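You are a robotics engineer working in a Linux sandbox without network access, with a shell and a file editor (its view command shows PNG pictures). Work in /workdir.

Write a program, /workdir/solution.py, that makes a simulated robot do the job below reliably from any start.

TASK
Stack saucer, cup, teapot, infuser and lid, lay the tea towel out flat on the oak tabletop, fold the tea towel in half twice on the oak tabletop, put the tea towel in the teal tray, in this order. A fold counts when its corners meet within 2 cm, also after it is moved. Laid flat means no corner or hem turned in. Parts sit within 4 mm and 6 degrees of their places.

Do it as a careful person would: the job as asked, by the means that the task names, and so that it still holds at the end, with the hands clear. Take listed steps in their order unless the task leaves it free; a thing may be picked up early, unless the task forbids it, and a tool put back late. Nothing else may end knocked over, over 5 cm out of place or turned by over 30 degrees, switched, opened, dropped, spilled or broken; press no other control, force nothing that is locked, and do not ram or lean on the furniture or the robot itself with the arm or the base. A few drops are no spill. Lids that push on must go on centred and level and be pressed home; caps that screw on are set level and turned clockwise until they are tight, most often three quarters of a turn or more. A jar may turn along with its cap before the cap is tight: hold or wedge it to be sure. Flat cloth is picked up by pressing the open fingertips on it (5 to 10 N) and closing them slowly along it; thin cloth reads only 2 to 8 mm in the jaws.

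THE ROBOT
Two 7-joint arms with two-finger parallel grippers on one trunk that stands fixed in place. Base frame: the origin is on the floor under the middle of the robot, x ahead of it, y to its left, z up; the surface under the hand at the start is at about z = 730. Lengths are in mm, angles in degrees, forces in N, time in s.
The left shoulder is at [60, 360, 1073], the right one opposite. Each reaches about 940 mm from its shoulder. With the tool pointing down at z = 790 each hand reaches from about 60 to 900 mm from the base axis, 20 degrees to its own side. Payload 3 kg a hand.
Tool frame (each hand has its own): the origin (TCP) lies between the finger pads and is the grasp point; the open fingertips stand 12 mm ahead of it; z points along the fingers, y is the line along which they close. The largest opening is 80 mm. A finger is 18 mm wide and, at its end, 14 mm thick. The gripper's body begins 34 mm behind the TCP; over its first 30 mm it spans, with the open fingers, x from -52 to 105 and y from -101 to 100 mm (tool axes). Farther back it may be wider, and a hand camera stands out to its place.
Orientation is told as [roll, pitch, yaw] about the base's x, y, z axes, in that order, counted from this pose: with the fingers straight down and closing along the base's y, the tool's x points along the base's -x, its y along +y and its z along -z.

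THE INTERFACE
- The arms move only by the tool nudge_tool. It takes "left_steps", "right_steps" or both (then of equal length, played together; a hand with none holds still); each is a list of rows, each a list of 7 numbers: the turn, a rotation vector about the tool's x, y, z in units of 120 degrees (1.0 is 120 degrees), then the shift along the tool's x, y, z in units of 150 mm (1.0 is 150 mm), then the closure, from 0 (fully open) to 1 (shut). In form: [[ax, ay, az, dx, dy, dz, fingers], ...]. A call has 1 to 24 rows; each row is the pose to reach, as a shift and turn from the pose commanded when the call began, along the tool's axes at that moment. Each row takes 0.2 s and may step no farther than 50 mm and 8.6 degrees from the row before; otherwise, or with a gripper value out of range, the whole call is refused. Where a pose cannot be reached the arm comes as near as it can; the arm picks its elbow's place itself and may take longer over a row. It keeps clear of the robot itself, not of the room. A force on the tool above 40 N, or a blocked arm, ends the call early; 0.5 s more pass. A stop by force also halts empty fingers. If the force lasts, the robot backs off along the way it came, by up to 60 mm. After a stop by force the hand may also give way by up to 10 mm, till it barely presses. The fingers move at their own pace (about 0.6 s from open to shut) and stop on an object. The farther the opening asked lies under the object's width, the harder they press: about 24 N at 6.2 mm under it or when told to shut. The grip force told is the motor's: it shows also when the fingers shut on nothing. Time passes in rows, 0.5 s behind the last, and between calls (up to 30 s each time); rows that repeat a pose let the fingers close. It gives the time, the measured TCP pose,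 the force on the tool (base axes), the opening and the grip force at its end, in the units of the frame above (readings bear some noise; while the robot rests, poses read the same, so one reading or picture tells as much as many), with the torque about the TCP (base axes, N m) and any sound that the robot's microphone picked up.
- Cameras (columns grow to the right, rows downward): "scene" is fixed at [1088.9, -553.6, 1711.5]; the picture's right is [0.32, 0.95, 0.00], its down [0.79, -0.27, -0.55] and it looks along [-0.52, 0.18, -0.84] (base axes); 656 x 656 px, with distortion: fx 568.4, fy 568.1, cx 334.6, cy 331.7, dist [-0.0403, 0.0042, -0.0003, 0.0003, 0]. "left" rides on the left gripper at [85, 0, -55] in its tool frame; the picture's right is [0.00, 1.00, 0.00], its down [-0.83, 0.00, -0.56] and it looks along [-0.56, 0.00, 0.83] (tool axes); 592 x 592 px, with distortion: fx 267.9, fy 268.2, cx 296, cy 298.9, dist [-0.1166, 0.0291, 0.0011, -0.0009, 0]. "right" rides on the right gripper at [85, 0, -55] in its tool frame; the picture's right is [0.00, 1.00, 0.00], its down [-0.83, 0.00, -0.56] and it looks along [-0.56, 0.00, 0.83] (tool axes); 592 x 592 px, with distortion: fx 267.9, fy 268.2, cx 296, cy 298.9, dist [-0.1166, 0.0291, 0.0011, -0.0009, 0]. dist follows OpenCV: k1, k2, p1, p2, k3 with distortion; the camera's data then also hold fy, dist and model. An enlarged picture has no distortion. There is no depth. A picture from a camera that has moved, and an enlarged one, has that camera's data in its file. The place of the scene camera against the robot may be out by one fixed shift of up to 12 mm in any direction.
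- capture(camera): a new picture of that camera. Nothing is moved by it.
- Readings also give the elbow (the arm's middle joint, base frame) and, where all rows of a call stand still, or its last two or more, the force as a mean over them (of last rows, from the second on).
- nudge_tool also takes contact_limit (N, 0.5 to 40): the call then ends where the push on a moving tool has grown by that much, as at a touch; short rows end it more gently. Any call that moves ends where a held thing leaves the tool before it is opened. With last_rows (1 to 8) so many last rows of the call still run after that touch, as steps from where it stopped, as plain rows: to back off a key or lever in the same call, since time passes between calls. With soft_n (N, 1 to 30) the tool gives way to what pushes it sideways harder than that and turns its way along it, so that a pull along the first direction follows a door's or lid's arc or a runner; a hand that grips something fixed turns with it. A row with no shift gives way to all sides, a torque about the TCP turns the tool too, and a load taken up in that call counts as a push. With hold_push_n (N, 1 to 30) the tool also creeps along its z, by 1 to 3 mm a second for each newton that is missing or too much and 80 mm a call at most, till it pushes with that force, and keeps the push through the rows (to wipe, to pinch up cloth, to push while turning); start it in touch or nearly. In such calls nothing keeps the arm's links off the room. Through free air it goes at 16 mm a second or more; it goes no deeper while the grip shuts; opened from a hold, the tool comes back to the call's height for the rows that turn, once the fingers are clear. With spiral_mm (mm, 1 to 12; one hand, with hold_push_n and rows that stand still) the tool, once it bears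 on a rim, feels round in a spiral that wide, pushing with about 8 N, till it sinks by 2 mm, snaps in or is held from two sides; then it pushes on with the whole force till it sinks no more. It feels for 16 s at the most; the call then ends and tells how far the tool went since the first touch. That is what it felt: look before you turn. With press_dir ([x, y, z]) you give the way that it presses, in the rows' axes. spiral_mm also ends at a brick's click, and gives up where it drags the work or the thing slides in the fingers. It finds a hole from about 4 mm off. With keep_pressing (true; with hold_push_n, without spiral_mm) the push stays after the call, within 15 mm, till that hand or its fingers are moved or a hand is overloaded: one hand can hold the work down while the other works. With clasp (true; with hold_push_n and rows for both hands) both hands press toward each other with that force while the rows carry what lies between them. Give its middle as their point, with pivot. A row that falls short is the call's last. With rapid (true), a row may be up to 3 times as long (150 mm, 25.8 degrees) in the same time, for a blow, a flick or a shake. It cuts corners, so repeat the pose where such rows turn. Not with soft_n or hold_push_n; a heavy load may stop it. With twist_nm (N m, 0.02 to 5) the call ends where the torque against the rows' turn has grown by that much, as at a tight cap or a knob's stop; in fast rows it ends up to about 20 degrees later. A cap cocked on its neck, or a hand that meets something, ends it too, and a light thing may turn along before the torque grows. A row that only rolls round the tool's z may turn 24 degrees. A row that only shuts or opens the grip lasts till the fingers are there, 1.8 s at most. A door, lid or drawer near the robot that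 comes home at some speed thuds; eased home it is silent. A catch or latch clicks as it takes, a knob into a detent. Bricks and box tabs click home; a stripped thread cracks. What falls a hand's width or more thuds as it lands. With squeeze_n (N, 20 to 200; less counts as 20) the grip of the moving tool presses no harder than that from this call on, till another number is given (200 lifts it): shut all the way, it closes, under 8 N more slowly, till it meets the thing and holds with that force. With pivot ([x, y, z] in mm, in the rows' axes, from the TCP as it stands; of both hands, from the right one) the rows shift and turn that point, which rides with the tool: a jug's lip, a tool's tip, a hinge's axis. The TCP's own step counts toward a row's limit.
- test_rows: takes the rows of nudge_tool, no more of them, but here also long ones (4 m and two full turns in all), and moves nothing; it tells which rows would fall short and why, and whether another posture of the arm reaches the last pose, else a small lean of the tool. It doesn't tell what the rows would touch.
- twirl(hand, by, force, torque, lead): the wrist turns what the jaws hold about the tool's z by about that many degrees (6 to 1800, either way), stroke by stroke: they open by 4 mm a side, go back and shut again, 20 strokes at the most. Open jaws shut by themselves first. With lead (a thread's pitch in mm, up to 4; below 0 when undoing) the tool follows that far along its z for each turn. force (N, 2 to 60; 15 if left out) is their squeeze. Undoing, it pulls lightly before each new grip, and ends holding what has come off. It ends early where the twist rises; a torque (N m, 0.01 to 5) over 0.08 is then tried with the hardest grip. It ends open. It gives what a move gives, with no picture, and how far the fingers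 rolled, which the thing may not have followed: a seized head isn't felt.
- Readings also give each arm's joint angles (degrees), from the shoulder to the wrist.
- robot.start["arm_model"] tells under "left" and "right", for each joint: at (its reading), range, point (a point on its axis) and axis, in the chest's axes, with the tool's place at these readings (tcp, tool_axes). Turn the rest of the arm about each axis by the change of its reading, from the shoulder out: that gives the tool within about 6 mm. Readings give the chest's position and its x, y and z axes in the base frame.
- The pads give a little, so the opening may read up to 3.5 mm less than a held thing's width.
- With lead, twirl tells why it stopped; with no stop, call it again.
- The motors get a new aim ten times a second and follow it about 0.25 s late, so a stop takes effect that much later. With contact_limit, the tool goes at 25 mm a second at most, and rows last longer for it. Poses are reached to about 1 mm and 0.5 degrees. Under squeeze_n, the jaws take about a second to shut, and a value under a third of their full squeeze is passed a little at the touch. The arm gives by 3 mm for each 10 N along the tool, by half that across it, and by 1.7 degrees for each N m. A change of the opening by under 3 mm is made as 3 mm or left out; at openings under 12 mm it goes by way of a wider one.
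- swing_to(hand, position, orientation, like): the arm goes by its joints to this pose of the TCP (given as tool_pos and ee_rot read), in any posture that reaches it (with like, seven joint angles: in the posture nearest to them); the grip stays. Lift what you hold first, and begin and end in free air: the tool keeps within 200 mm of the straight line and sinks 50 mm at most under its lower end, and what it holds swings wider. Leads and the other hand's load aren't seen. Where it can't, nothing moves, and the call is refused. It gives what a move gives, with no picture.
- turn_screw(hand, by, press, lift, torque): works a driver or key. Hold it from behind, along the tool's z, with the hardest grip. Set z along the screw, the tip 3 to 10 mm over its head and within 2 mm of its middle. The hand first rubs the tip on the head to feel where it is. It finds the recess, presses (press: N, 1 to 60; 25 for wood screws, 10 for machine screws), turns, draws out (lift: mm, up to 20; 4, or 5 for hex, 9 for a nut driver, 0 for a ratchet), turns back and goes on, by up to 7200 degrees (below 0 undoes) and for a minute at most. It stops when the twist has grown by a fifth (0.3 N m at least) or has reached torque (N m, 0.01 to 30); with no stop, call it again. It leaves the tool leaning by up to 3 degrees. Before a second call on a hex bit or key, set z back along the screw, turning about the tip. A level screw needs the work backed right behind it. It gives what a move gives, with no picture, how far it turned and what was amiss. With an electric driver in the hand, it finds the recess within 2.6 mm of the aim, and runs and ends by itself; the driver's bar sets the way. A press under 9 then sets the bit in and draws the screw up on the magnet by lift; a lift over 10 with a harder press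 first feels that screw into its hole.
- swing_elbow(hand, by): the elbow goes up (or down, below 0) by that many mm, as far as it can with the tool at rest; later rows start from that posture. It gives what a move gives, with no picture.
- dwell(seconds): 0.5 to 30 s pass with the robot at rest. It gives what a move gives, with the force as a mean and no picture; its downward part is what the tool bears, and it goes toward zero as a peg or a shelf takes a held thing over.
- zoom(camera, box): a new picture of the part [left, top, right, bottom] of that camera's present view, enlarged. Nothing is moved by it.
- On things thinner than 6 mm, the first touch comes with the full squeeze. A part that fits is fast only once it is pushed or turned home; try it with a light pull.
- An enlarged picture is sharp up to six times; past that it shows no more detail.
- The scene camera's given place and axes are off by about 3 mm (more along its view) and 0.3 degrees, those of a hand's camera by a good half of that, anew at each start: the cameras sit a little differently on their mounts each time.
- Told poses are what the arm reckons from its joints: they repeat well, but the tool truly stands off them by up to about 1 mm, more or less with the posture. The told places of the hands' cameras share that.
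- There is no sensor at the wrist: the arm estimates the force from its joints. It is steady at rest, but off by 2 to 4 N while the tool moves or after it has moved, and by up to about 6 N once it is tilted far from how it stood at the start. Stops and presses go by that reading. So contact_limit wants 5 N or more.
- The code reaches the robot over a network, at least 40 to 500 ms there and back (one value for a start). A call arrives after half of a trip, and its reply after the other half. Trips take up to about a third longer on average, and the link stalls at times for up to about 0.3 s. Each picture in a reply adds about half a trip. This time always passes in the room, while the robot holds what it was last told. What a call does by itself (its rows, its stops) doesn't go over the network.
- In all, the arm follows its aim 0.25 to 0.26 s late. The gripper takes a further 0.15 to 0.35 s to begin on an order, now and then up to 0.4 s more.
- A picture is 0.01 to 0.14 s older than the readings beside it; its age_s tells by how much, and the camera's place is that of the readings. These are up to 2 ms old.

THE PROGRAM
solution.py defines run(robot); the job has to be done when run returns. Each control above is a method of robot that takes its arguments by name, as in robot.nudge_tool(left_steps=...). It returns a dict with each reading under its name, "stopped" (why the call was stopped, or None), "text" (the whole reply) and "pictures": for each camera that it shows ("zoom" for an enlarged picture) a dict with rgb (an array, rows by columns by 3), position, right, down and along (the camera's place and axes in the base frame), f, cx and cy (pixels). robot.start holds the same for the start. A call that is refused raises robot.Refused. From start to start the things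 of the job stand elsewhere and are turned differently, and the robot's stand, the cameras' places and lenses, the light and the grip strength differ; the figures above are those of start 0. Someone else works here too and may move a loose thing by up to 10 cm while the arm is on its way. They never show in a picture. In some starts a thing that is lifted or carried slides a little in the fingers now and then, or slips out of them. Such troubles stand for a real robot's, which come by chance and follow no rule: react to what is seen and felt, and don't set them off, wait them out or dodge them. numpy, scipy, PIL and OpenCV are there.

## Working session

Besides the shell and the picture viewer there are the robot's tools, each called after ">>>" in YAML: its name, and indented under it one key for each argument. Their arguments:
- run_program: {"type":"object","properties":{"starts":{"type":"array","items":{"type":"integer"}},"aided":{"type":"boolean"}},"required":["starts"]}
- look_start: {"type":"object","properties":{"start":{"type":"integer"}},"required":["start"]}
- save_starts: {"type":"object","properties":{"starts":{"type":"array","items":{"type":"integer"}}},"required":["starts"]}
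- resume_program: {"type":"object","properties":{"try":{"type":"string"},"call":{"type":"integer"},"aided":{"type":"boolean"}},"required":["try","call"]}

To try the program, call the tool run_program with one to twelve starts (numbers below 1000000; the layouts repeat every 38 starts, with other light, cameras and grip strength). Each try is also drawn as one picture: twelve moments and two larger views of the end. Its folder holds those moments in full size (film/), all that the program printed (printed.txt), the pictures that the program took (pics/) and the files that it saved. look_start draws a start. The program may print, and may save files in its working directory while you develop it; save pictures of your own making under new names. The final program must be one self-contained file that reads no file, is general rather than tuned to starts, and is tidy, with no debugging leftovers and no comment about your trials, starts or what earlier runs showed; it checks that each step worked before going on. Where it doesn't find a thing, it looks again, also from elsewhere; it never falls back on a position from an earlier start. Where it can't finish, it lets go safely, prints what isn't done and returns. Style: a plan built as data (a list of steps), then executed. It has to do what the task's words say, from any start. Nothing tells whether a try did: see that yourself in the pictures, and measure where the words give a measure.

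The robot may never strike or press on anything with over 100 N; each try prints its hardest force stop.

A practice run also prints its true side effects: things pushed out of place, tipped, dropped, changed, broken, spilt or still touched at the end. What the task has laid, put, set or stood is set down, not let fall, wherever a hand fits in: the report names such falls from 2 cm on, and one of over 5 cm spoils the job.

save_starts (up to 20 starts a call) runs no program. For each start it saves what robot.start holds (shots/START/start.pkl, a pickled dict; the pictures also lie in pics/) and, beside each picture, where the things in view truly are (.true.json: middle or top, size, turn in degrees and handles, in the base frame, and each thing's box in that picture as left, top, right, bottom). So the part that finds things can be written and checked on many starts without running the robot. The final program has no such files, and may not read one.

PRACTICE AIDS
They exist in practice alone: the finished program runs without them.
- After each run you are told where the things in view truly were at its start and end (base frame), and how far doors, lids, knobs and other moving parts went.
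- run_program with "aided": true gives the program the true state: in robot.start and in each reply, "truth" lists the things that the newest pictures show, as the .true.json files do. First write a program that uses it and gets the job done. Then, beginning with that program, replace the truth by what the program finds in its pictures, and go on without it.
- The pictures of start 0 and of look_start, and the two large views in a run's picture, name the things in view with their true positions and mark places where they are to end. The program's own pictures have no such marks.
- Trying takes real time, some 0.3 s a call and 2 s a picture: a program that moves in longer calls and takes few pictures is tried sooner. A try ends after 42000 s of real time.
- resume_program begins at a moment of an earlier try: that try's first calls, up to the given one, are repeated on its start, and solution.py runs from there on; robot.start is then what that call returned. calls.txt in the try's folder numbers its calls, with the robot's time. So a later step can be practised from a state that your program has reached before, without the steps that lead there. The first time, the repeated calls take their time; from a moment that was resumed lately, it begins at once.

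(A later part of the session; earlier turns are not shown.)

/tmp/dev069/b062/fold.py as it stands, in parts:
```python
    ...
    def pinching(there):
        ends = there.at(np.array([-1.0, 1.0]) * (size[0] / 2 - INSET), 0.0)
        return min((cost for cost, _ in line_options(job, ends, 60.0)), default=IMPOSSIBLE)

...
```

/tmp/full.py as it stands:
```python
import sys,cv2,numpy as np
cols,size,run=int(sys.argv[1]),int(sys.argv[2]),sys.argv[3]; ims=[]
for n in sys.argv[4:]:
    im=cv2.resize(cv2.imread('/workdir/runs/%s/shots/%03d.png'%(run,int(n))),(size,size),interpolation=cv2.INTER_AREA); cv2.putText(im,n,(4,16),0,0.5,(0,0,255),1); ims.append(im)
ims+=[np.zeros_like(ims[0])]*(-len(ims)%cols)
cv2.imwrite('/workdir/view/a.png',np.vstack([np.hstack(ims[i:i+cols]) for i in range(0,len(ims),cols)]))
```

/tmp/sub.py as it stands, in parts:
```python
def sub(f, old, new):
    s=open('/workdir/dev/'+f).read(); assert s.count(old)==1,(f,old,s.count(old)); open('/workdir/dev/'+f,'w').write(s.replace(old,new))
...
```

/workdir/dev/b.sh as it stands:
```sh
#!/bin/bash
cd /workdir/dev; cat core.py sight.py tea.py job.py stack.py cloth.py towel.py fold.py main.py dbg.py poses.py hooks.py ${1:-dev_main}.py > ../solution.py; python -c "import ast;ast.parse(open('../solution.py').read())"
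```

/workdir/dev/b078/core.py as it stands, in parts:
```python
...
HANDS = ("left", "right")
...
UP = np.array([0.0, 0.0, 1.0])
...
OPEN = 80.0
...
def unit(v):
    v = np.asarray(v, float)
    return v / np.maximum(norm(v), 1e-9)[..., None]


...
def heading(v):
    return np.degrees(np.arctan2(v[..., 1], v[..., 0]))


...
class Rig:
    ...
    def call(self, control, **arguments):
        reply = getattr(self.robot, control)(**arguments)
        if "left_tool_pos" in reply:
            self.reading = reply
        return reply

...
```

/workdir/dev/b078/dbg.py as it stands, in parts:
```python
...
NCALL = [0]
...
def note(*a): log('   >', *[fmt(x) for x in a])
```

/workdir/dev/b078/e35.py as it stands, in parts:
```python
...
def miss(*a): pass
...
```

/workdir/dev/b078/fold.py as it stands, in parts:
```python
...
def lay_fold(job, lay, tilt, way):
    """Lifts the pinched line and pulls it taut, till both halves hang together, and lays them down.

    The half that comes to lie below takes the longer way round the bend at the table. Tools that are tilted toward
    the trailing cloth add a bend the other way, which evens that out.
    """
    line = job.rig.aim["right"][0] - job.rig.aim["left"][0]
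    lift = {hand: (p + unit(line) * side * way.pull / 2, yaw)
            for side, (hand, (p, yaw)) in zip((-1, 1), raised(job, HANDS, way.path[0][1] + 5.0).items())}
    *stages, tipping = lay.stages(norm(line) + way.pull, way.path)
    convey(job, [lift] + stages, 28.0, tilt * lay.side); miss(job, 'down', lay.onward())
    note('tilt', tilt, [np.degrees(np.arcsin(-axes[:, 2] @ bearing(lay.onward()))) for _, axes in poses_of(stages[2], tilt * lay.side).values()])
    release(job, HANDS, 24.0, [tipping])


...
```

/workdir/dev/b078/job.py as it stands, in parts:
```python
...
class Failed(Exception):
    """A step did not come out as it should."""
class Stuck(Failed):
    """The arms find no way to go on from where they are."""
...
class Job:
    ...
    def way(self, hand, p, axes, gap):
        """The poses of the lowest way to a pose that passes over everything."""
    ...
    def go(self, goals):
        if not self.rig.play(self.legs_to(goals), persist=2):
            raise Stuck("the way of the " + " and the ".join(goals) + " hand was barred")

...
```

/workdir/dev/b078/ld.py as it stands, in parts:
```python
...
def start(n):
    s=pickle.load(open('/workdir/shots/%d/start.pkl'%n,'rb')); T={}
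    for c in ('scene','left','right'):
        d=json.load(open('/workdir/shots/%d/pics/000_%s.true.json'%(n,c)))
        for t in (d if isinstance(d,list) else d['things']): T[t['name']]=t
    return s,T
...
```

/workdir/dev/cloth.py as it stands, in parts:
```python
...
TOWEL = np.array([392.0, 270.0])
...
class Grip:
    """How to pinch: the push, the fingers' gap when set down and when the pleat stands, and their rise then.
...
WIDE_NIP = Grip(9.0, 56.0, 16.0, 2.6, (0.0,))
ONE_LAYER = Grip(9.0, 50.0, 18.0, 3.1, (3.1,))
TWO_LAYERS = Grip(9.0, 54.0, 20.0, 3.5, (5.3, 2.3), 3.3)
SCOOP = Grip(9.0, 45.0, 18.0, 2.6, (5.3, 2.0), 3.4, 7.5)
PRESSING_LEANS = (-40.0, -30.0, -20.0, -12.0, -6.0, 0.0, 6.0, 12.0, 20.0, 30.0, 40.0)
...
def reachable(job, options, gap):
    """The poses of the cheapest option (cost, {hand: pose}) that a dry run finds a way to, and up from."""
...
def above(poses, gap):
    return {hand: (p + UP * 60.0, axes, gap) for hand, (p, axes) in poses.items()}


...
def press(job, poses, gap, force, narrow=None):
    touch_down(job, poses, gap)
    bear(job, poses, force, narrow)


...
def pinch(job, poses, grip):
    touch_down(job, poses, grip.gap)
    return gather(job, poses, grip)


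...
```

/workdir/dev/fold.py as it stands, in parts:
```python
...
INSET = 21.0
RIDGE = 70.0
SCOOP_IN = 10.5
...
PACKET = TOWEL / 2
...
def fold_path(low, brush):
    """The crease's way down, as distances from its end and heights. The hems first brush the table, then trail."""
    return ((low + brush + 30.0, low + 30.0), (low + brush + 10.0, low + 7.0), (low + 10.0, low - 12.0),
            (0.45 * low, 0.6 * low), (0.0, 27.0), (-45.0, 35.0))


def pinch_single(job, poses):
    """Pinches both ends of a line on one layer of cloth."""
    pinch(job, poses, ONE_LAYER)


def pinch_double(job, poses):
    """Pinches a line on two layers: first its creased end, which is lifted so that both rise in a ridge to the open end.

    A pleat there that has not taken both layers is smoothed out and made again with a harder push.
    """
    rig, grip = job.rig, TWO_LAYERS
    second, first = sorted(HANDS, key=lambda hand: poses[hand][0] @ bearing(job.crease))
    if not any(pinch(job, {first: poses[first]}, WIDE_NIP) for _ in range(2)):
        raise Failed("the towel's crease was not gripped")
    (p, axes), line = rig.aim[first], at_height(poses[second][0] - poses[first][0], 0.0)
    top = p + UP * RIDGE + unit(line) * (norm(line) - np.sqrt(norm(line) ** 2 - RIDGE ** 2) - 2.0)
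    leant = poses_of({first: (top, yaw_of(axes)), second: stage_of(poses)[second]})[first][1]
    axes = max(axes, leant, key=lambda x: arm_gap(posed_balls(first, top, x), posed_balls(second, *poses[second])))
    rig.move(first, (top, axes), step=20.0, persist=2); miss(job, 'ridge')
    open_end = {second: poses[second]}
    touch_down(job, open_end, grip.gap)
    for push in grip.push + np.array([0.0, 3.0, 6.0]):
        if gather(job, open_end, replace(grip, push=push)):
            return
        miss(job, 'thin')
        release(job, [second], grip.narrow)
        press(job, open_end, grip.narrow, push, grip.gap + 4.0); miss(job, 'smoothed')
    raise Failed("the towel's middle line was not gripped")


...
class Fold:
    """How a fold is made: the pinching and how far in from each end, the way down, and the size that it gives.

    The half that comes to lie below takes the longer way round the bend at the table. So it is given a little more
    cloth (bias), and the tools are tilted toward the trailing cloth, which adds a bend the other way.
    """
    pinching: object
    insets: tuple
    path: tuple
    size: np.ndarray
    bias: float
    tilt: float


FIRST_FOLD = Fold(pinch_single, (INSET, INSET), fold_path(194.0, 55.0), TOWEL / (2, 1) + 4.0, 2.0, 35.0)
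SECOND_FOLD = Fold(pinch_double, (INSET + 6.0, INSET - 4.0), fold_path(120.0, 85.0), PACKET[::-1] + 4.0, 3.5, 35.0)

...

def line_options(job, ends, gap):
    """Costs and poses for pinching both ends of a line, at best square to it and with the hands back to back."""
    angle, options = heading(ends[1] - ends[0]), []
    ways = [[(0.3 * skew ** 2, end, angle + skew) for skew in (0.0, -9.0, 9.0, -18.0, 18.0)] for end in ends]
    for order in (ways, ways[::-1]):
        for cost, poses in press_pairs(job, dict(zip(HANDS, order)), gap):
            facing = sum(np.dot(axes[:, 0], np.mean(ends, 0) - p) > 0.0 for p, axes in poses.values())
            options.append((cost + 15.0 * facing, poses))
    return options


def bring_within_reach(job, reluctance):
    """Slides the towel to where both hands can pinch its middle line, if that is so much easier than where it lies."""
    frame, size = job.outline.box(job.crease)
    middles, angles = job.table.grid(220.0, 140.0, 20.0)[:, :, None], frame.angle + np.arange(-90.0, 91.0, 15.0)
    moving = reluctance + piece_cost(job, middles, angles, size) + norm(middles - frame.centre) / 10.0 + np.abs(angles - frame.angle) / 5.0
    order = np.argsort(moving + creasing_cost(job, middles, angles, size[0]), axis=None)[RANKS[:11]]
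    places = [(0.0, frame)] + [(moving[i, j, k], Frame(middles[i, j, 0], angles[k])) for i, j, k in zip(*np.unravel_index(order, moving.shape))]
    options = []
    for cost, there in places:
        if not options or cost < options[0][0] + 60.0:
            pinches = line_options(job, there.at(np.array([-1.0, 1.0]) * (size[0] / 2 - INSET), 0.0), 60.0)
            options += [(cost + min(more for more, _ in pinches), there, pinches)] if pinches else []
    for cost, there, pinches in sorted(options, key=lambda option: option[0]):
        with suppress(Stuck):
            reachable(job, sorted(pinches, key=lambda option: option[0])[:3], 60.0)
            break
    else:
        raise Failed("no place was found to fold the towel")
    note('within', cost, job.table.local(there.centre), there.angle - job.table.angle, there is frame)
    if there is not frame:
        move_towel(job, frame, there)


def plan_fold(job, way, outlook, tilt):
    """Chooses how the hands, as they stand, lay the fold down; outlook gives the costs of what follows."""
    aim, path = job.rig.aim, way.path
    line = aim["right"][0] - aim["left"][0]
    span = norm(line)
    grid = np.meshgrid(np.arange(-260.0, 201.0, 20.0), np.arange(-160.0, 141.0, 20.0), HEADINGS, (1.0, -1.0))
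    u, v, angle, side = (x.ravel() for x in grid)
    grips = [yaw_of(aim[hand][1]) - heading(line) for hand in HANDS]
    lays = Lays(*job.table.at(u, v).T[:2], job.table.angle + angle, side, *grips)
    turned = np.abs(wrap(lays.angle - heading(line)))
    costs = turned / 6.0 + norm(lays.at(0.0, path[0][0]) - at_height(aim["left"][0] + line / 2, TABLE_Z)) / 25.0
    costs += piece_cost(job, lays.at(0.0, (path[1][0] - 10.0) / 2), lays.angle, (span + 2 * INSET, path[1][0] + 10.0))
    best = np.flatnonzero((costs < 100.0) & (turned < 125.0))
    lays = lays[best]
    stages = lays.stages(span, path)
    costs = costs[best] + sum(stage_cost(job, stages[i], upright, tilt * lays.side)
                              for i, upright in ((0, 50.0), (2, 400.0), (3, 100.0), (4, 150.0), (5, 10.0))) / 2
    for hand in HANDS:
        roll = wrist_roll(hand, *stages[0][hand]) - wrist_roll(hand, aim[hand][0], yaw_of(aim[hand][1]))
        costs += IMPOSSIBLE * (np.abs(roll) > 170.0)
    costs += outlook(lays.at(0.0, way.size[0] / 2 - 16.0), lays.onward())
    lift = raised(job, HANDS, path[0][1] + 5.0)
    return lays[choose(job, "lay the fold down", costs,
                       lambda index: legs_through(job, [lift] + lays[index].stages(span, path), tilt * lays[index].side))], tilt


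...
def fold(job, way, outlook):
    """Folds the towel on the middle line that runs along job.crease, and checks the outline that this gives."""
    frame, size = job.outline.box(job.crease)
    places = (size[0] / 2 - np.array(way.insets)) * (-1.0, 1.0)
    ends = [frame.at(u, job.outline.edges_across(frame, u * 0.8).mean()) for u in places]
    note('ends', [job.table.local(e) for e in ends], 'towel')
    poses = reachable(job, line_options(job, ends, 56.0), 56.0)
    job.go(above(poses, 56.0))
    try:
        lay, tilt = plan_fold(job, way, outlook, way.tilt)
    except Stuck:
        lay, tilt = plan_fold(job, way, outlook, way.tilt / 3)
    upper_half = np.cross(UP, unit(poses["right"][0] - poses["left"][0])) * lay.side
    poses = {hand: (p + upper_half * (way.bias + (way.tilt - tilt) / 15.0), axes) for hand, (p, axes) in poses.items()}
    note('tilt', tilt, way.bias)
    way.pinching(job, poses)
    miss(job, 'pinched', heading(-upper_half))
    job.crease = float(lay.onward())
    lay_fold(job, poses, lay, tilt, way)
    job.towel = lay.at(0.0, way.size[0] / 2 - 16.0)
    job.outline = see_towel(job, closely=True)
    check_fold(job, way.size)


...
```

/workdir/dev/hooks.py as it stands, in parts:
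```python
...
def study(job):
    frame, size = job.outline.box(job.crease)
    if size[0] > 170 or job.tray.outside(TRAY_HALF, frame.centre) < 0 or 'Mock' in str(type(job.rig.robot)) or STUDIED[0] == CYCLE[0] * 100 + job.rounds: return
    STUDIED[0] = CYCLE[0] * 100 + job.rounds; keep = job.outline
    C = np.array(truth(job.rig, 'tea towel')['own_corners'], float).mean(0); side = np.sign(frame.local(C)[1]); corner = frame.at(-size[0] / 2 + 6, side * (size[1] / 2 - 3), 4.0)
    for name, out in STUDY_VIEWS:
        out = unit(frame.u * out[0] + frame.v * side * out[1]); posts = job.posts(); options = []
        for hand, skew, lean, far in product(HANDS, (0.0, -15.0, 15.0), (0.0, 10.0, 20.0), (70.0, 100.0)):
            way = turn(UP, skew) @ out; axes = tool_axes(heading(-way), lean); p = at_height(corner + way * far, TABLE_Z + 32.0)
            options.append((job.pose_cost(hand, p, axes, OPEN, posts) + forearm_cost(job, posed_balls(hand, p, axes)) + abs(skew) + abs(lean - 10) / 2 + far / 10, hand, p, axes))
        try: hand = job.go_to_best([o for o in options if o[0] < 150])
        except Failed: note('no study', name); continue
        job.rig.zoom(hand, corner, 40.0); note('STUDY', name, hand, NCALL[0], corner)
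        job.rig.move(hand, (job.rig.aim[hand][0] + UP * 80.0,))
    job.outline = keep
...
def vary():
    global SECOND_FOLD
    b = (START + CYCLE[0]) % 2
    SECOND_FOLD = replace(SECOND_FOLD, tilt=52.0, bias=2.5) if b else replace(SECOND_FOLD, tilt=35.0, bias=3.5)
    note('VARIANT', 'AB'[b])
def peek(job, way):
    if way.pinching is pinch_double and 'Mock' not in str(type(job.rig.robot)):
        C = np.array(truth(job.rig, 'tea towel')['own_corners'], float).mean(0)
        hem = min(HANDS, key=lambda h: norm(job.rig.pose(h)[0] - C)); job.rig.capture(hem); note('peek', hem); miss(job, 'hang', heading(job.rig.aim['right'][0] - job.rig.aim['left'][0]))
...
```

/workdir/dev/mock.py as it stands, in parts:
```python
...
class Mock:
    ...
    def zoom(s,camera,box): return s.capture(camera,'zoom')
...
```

```bash
cd /workdir; grep -E "RES|Error|Failed|line " runs/080_start620/log.txt | cut -c1-220
```

```text
   > RES l 76.0 18.0 11.0 up 11.7 #9 O-137 137 I-135 141 | O-137 135 I-135 140 | O-137 135 I-135 138 w6.5/4 | O-136 135 I-135 139 w4.0/36
   > RES r 76.0 18.0 13.0 up 13.8 #19 O-133 130 I-132 133 | O-108 107 I-105 110 | O-104 101 I-101 105 w7.0/11 | O-102 101 I-101 103 w5.5/37
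   > RES r 76.0 18.0 13.0 up 13.0 #32 O-133 131 I-131 132 | O-106 107 I-104 109 | O -99 101 I -96 103 w6.8/15 | O -99 101 I -96 103 w6.8/15
   > RES r 76.0 18.0 8.0 up 8.4 #45 O-130 135 I-126 137 | O-108 111 I-106 115 | O-105 100 I-104 104 w6.5/9 | O-105  97 I-103 102 w5.0/36
   > RES r 66.0 16.0 11.0 up 10.8 #58 O-131 133 I-127 136 | O-124 114 I-123 118 | O-126 110 I-126 120 w5.2/0 | O-126 107 I-126 120 w2.2/37
   > RES r 66.0 16.0 11.0 up 11.4 #72 O-126 134 I-119 140 | O-106 115 I-105 123 | O -97 107 I -98 124 w5.2/0 | O -97 107 I -97 124 w3.2/37
   > RES r 46.0 20.0 5.0 up 5.5 #86 O-123 132 I-110 146 | O-107 124 I -94 139 | O -99 119 I -85 139 w5.2/1 | O -99 119 I -85 139 w3.5/36
  File "solution.py", line 2832, in run
  File "solution.py", line 1637, in touch_down
  File "solution.py", line 835, in go
```

```bash
cd /workdir; python /tmp/full.py 3 440 080_start620 9 19 32 45 58 72; grep -nE "^#(4[6-9]|5[0-8]) " runs/080_start620/log.txt | cut -c1-200; tail -4 runs/080_start620/log.txt | cut -c1-300
```

```text
50:#46 nudge_tool R[1] [591.0, -15.8, 753.6] [-0.3, -9.8, 47.3] F[-0.77, -1.43, 0.2] w18.0/0 t=594.1 real=4 
51:#47 nudge_tool R[1] [592.3, -16.8, 751.3] [-0.3, -9.8, 47.3] F[-1.0, -1.3, 0.3] w18.0/0 t=594.9 real=2 
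52:#48 nudge_tool R[21] [594.0, -16.4, 745.3] [0.2, -10.5, 46.9] F[-0.24, -1.82, 8.15] w79.8/0 q[24,44,8,112,-8,15,-10] t=600.1 real=19 
53:#49 nudge_tool R[1] [589.3, -16.7, 770.7] [-0.3, -10.2, 47.1] F[-1.2, -1.0, 0.7] w80.0/0 t=601.1 real=3 
54:#50 nudge_tool R[6] [588.0, -14.4, 800.9] [-0.3, -9.7, 47.1] F[-1.5, -1.0, 0.9] w66.0/0 t=604.0 real=7 
55:#51 nudge_tool R[4] [587.5, -14.9, 746.2] [-0.3, -9.7, 47.1] F[-0.6, -0.4, 1.8] w66.0/0 t=605.4 real=4 
56:#52 nudge_tool R[18] [587.1, -13.7, 745.7] [-0.3, -9.8, 47.2] F[-2.01, -0.33, 8.55] w15.2/1 q[-7,54,38,108,-60,29,23] t=610.1 real=14 
57:#53 nudge_tool R[1] [587.1, -13.7, 745.7] [-0.3, -9.8, 47.3] F[-2.75, -0.39, 9.01] w15.2/1 t=610.9 real=4 
58:#54 nudge_tool R[3] [587.5, -14.7, 755.4] [-0.5, -9.7, 47.2] F[-1.4, -1.3, 0.3] w14.8/0 t=612.1 real=5 
59:#55 nudge_tool R[1] [587.6, -14.7, 755.4] [-0.5, -9.7, 47.2] F[-1.33, -1.44, 0.42] w14.8/0 t=612.9 real=2 
60:#56 nudge_tool R[5] [587.1, -13.3, 756.5] [-0.5, -9.7, 47.2] F[-1.52, -1.18, 0.68] w5.2/0 t=615.8 real=8 
61:#57 nudge_tool R[2] [587.1, -13.3, 756.5] [-0.5, -9.7, 47.2] F[-1.56, -1.18, 0.74] w2.2/37 t=617.2 real=4 
62:#58 capture right real=1 
  File "solution.py", line 835, in go
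    raise Stuck("the way of the " + " and the ".join(goals) + " hand was barred")
<run_path>.Stuck: the way of the right hand was barred
```

View /workdir/view/a.png

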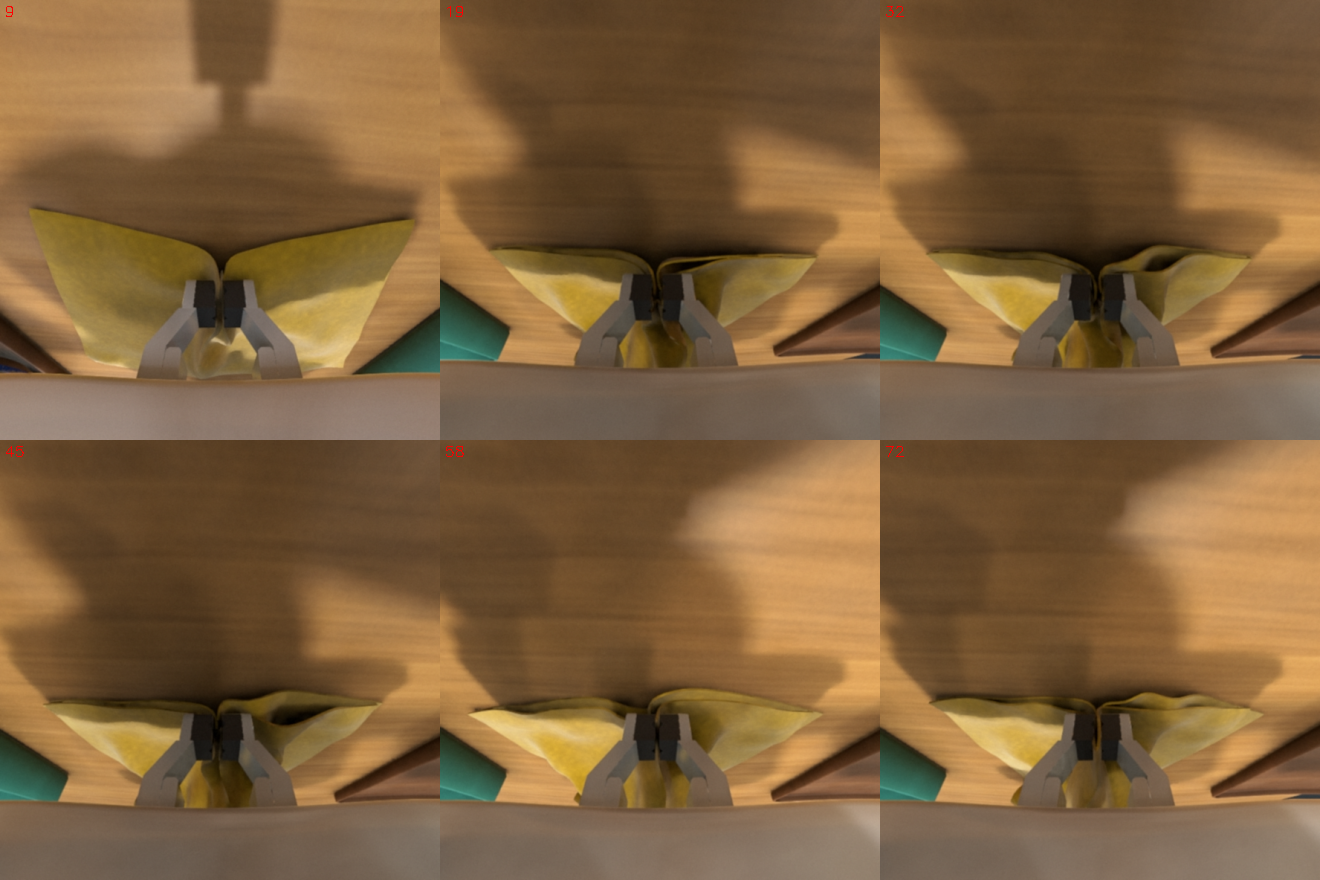

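```bash
cd /workdir/dev; cat > /tmp/ed2.py <<'EOF'
exec(open('/tmp/sub.py').read())
sub('cloth.py', '''ONE_LAYER = Grip(9.0, 50.0, 18.0, 3.1, (3.1,))
TWO_LAYERS = Grip(9.0, 54.0, 20.0, 3.5, (5.3, 2.3), 3.3)
''', '''PLEAT = Grip(9.0, 76.0, 18.0, 12.5, (0.0,))
DOUBLE_PLEAT = replace(PLEAT, least=3.5)
''')
sub('fold.py', 'RIDGE = 70.0', 'RIDGE = 64.0')
sub('fold.py', '''    pinch(job, poses, ONE_LAYER)
''', '''    if not pinch(job, poses, PLEAT):
        raise Failed("the towel's middle line was not gripped")
''')
sub('fold.py', 'rig, grip = job.rig, TWO_LAYERS', 'rig, grip = job.rig, DOUBLE_PLEAT')
sub('fold.py', 'if not any(pinch(job, {first: poses[first]}, WIDE_NIP) for _ in range(2)):', 'if not pinch(job, {first: poses[first]}, PLEAT):')
sub('fold.py', 'np.array([0.0, 3.0, 6.0])', 'np.array([0.0, 4.0])')
sub('fold.py', 'press(job, open_end, grip.narrow, push, grip.gap + 4.0)', 'press(job, open_end, grip.narrow, push, OPEN)')
sub('fold.py', '''    The half that comes to lie below takes the longer way round the bend at the table. So it is given a little more
    cloth (bias), and the tools are tilted toward the trailing cloth, which adds a bend the other way.
''', '''    The half that comes to lie below takes the longer way round the bend at the table. Tools that are tilted toward
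    the trailing cloth add a bend the other way, which evens that out.
''')
sub('fold.py', '    bias: float\n', '')
sub('fold.py', 'fold_path(194.0, 55.0), TOWEL / (2, 1) + 4.0, 2.0, 35.0)', 'fold_path(190.0, 55.0), TOWEL / (2, 1) + 4.0, 45.0)')
sub('fold.py', '(INSET + 6.0, INSET - 4.0), fold_path(120.0, 85.0), PACKET[::-1] + 4.0, 3.5, 35.0)', '(INSET + 7.0, INSET - 4.0), fold_path(116.0, 85.0), PACKET[::-1] + 4.0, 55.0)')
sub('fold.py', '''    poses = reachable(job, line_options(job, ends, 56.0), 56.0)
    job.go(above(poses, 56.0))
    try:
        lay, tilt = plan_fold(job, way, outlook, way.tilt)
    except Stuck:
        lay, tilt = plan_fold(job, way, outlook, way.tilt / 3)
    upper_half = np.cross(UP, unit(poses["right"][0] - poses["left"][0])) * lay.side
    poses = {hand: (p + upper_half * (way.bias + (way.tilt - tilt) / 15.0), axes) for hand, (p, axes) in poses.items()}
    note('tilt', tilt, way.bias)
    way.pinching(job, poses)
    miss(job, 'pinched', heading(-upper_half))
''', '''    poses = reachable(job, line_options(job, ends), PLEAT.gap)
    job.go(above(poses, PLEAT.gap))
    for tilt in (way.tilt, 32.0, 12.0):
        with suppress(Stuck):
            lay = plan_fold(job, way, outlook, tilt)
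            break
    else:
        raise Stuck("no way was found to lay the fold down")
    note('tilt', tilt)
    way.pinching(job, poses)
    miss(job, 'pinched', heading(poses["right"][0] - poses["left"][0]) - 90.0 * lay.side)
''')
sub('fold.py', 'tilt * lays[index].side))], tilt\n', 'tilt * lays[index].side))]\n')
sub('fold.py', 'def line_options(job, ends, gap):', 'def line_options(job, ends):')
sub('fold.py', 'dict(zip(HANDS, order)), gap):', 'dict(zip(HANDS, order)), PLEAT.gap):')
sub('fold.py', '(size[0] / 2 - INSET), 0.0), 60.0)', '(size[0] / 2 - INSET), 0.0))')
sub('fold.py', 'key=lambda option: option[0])[:3], 60.0)', 'key=lambda option: option[0])[:3], PLEAT.gap)')
s = open('/workdir/dev/fold.py').read().replace('way.size[0] / 2 - 16.0', 'way.size[0] / 2 - 20.0'); open('/workdir/dev/fold.py', 'w').write(s)
sub('hooks.py', "SECOND_FOLD = replace(SECOND_FOLD, tilt=52.0, bias=2.5) if b else replace(SECOND_FOLD, tilt=35.0, bias=3.5)", "SECOND_FOLD = replace(SECOND_FOLD, tilt=58.0 if b else 42.0)")
sub('hooks.py', "if way.pinching is pinch_double and 'Mock'", "if way.pinching is pinch_single: miss(job, 'hang1')\n    if way.pinching is pinch_double and 'Mock'")
sub('hooks.py', "job.rig.zoom(hand, corner, 40.0); note('STUDY', name, hand, NCALL[0], corner)", "job.rig.robot.start['pictures'].setdefault(hand, job.rig.call('capture', camera=hand)['pictures'][hand]) if hand not in job.rig.robot.start['pictures'] else None\n        job.rig.zoom(hand, corner, 40.0); note('STUDY', name, hand, NCALL[0], corner)")
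EOF
python /tmp/ed2.py; cd /workdir; bash dev/b.sh; cd /tmp; python /workdir/dev/mock.py 3; cd /workdir; bash dev/b.sh e46
```

```text
   > FAILED lay the tea towel out flat a corner or hem of the towel is turned in 382.00
   > FAILED fold the tea towel in half again the towel's middle line was not gripped 566.20
   > FAILED lay the tea towel out flat float() argument must be a string or a real number, not 'NoneType' 583.40
                                                                                     ~~~~~~~^^
  File "/workdir/dev/mock.py", line 62, in towel
    if s.state=='fold_again': return fr(140,198)
                                     ~~^^^^^^^^^
  File "/workdir/dev/mock.py", line 59, in fr
    def fr(a,b): return Frame(J.towel,J.crease).at(np.array([-a,a,a,-a])/2,np.array([-b,-b,b,b])/2)
                        ~~~~~^^^^^^^^^^^^^^^^^^
  File "solution.py", line 440, in __init__
    self.centre, self.angle = at_height(centre, TABLE_Z), float(angle)
                                                          ~~~~~^^^^^^^
TypeError: float() argument must be a string or a real number, not 'NoneType'

   > FAILED lay the tea towel out flat float() argument must be a string or a real number, not 'NoneType' 584.40
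                                                                                     ~~~~~~~^^
  File "/workdir/dev/mock.py", line 62, in towel
    if s.state=='fold_again': return fr(140,198)
                                     ~~^^^^^^^^^
  File "/workdir/dev/mock.py", line 59, in fr
    def fr(a,b): return Frame(J.towel,J.crease).at(np.array([-a,a,a,-a])/2,np.array([-b,-b,b,b])/2)
                        ~~~~~^^^^^^^^^^^^^^^^^^
  File "solution.py", line 440, in __init__
    self.centre, self.angle = at_height(centre, TABLE_Z), float(angle)
                                                          ~~~~~^^^^^^^
TypeError: float() argument must be a string or a real number, not 'NoneType'

   > FAILED lay the tea towel out flat float() argument must be a string or a real number, not 'NoneType' 585.40
                                                                                     ~~~~~~~^^
  File "/workdir/dev/mock.py", line 62, in towel
    if s.state=='fold_again': return fr(140,198)
                                     ~~^^^^^^^^^
  File "/workdir/dev/mock.py", line 59, in fr
    def fr(a,b): return Frame(J.towel,J.crease).at(np.array([-a,a,a,-a])/2,np.array([-b,-b,b,b])/2)
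                        ~~~~~^^^^^^^^^^^^^^^^^^
  File "solution.py", line 440, in __init__
    self.centre, self.angle = at_height(centre, TABLE_Z), float(angle)
                                                          ~~~~~^^^^^^^
TypeError: float() argument must be a string or a real number, not 'NoneType'

   > FAILED lay the tea towel out flat float() argument must be a string or a real number, not 'NoneType' 586.40
                                                                                     ~~~~~~~^^
  File "/workdir/dev/mock.py", line 62, in towel
    if s.state=='fold_again': return fr(140,198)
                                     ~~^^^^^^^^^
  File "/workdir/dev/mock.py", line 59, in fr
    def fr(a,b): return Frame(J.towel,J.crease).at(np.array([-a,a,a,-a])/2,np.array([-b,-b,b,b])/2)
                        ~~~~~^^^^^^^^^^^^^^^^^^
  File "solution.py", line 440, in __init__
    self.centre, self.angle = at_height(centre, TABLE_Z), float(angle)
                                                          ~~~~~^^^^^^^
TypeError: float() argument must be a string or a real number, not 'NoneType'

   > FAILED lay the tea towel out flat float() argument must be a string or a real number, not 'NoneType' 587.40
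                                                                                     ~~~~~~~^^
  File "/workdir/dev/mock.py", line 62, in towel
    if s.state=='fold_again': return fr(140,198)
                                     ~~^^^^^^^^^
  File "/workdir/dev/mock.py", line 59, in fr
    def fr(a,b): return Frame(J.towel,J.crease).at(np.array([-a,a,a,-a])/2,np.array([-b,-b,b,b])/2)
                        ~~~~~^^^^^^^^^^^^^^^^^^
  File "solution.py", line 440, in __init__
    self.centre, self.angle = at_height(centre, TABLE_Z), float(angle)
                                                          ~~~~~^^^^^^^
TypeError: float() argument must be a string or a real number, not 'NoneType'

   > FAILED lay the tea towel out flat float() argument must be a string or a real number, not 'NoneType' 588.40
                                                                                     ~~~~~~~^^
  File "/workdir/dev/mock.py", line 62, in towel
    if s.state=='fold_again': return fr(140,198)
                                     ~~^^^^^^^^^
  File "/workdir/dev/mock.py", line 59, in fr
    def fr(a,b): return Frame(J.towel,J.crease).at(np.array([-a,a,a,-a])/2,np.array([-b,-b,b,b])/2)
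                        ~~~~~^^^^^^^^^^^^^^^^^^
  File "solution.py", line 440, in __init__
    self.centre, self.angle = at_height(centre, TABLE_Z), float(angle)
                                                          ~~~~~^^^^^^^
TypeError: float() argument must be a string or a real number, not 'NoneType'

   > FAILED lay the tea towel out flat float() argument must be a string or a real number, not 'NoneType' 589.40
                                                                                     ~~~~~~~^^
  File "/workdir/dev/mock.py", line 62, in towel
    if s.state=='fold_again': return fr(140,198)
                                     ~~^^^^^^^^^
  File "/workdir/dev/mock.py", line 59, in fr
    def fr(a,b): return Frame(J.towel,J.crease).at(np.array([-a,a,a,-a])/2,np.array([-b,-b,b,b])/2)
                        ~~~~~^^^^^^^^^^^^^^^^^^
  File "solution.py", line 440, in __init__
    self.centre, self.angle = at_height(centre, TABLE_Z), float(angle)
                                                          ~~~~~^^^^^^^
TypeError: float() argument must be a string or a real number, not 'NoneType'

   > FAILED lay the tea towel out flat float() argument must be a string or a real number, not 'NoneType' 590.40
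                                                                                     ~~~~~~~^^
  File "/workdir/dev/mock.py", line 62, in towel
    if s.state=='fold_again': return fr(140,198)
                                     ~~^^^^^^^^^
  File "/workdir/dev/mock.py", line 59, in fr
    def fr(a,b): return Frame(J.towel,J.crease).at(np.array([-a,a,a,-a])/2,np.array([-b,-b,b,b])/2)
                        ~~~~~^^^^^^^^^^^^^^^^^^
  File "solution.py", line 440, in __init__
    self.centre, self.angle = at_height(centre, TABLE_Z), float(angle)
                                                          ~~~~~^^^^^^^
TypeError: float() argument must be a string or a real number, not 'NoneType'

   > FAILED lay the tea towel out flat float() argument must be a string or a real number, not 'NoneType' 591.40
                                                                                     ~~~~~~~^^
  File "/workdir/dev/mock.py", line 62, in towel
    if s.state=='fold_again': return fr(140,198)
                                     ~~^^^^^^^^^
  File "/workdir/dev/mock.py", line 59, in fr
    def fr(a,b): return Frame(J.towel,J.crease).at(np.array([-a,a,a,-a])/2,np.array([-b,-b,b,b])/2)
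                        ~~~~~^^^^^^^^^^^^^^^^^^
  File "solution.py", line 440, in __init__
    self.centre, self.angle = at_height(centre, TABLE_Z), float(angle)
                                                          ~~~~~^^^^^^^
TypeError: float() argument must be a string or a real number, not 'NoneType'

   > FAILED lay the tea towel out flat float() argument must be a string or a real number, not 'NoneType' 592.40
                                                                                     ~~~~~~~^^
  File "/workdir/dev/mock.py", line 62, in towel
    if s.state=='fold_again': return fr(140,198)
                                     ~~^^^^^^^^^
  File "/workdir/dev/mock.py", line 59, in fr
    def fr(a,b): return Frame(J.towel,J.crease).at(np.array([-a,a,a,-a])/2,np.array([-b,-b,b,b])/2)
                        ~~~~~^^^^^^^^^^^^^^^^^^
  File "solution.py", line 440, in __init__
    self.centre, self.angle = at_height(centre, TABLE_Z), float(angle)
                                                          ~~~~~^^^^^^^
TypeError: float() argument must be a string or a real number, not 'NoneType'

   > FAILED lay the tea towel out flat float() argument must be a string or a real number, not 'NoneType' 593.40
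                                                                                     ~~~~~~~^^
  File "/workdir/dev/mock.py", line 62, in towel
    if s.state=='fold_again': return fr(140,198)
                                     ~~^^^^^^^^^
  File "/workdir/dev/mock.py", line 59, in fr
    def fr(a,b): return Frame(J.towel,J.crease).at(np.array([-a,a,a,-a])/2,np.array([-b,-b,b,b])/2)
                        ~~~~~^^^^^^^^^^^^^^^^^^
  File "solution.py", line 440, in __init__
    self.centre, self.angle = at_height(centre, TABLE_Z), float(angle)
                                                          ~~~~~^^^^^^^
TypeError: float() argument must be a string or a real number, not 'NoneType'

   > FAILED lay the tea towel out flat float() argument must be a string or a real number, not 'NoneType' 594.40
                                                                                     ~~~~~~~^^
  File "/workdir/dev/mock.py", line 62, in towel
    if s.state=='fold_again': return fr(140,198)
                                     ~~^^^^^^^^^
  File "/workdir/dev/mock.py", line 59, in fr
    def fr(a,b): return Frame(J.towel,J.crease).at(np.array([-a,a,a,-a])/2,np.array([-b,-b,b,b])/2)
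                        ~~~~~^^^^^^^^^^^^^^^^^^
  File "solution.py", line 440, in __init__
    self.centre, self.angle = at_height(centre, TABLE_Z), float(angle)
                                                          ~~~~~^^^^^^^
TypeError: float() argument must be a string or a real number, not 'NoneType'

   > FAILED lay the tea towel out flat float() argument must be a string or a real number, not 'NoneType' 595.40
                                                                                     ~~~~~~~^^
  File "/workdir/dev/mock.py", line 62, in towel
    if s.state=='fold_again': return fr(140,198)
                                     ~~^^^^^^^^^
  File "/workdir/dev/mock.py", line 59, in fr
    def fr(a,b): return Frame(J.towel,J.crease).at(np.array([-a,a,a,-a])/2,np.array([-b,-b,b,b])/2)
                        ~~~~~^^^^^^^^^^^^^^^^^^
  File "solution.py", line 440, in __init__
    self.centre, self.angle = at_height(centre, TABLE_Z), float(angle)
                                                          ~~~~~^^^^^^^
TypeError: float() argument must be a string or a real number, not 'NoneType'

   > FAILED lay the tea towel out flat float() argument must be a string or a real number, not 'NoneType' 596.40
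                                                                                     ~~~~~~~^^
  File "/workdir/dev/mock.py", line 62, in towel
    if s.state=='fold_again': return fr(140,198)
                                     ~~^^^^^^^^^
  File "/workdir/dev/mock.py", line 59, in fr
    def fr(a,b): return Frame(J.towel,J.crease).at(np.array([-a,a,a,-a])/2,np.array([-b,-b,b,b])/2)
                        ~~~~~^^^^^^^^^^^^^^^^^^
  File "solution.py", line 440, in __init__
    self.centre, self.angle = at_height(centre, TABLE_Z), float(angle)
                                                          ~~~~~^^^^^^^
TypeError: float() argument must be a string or a real number, not 'NoneType'

Not done: lay the tea towel out flat
Not done: fold the tea towel in half
Not done: fold the tea towel in half again
Not done: put the tea towel in the teal tray
3 state fold_again sim s 603 calls 333 cpu 39
```

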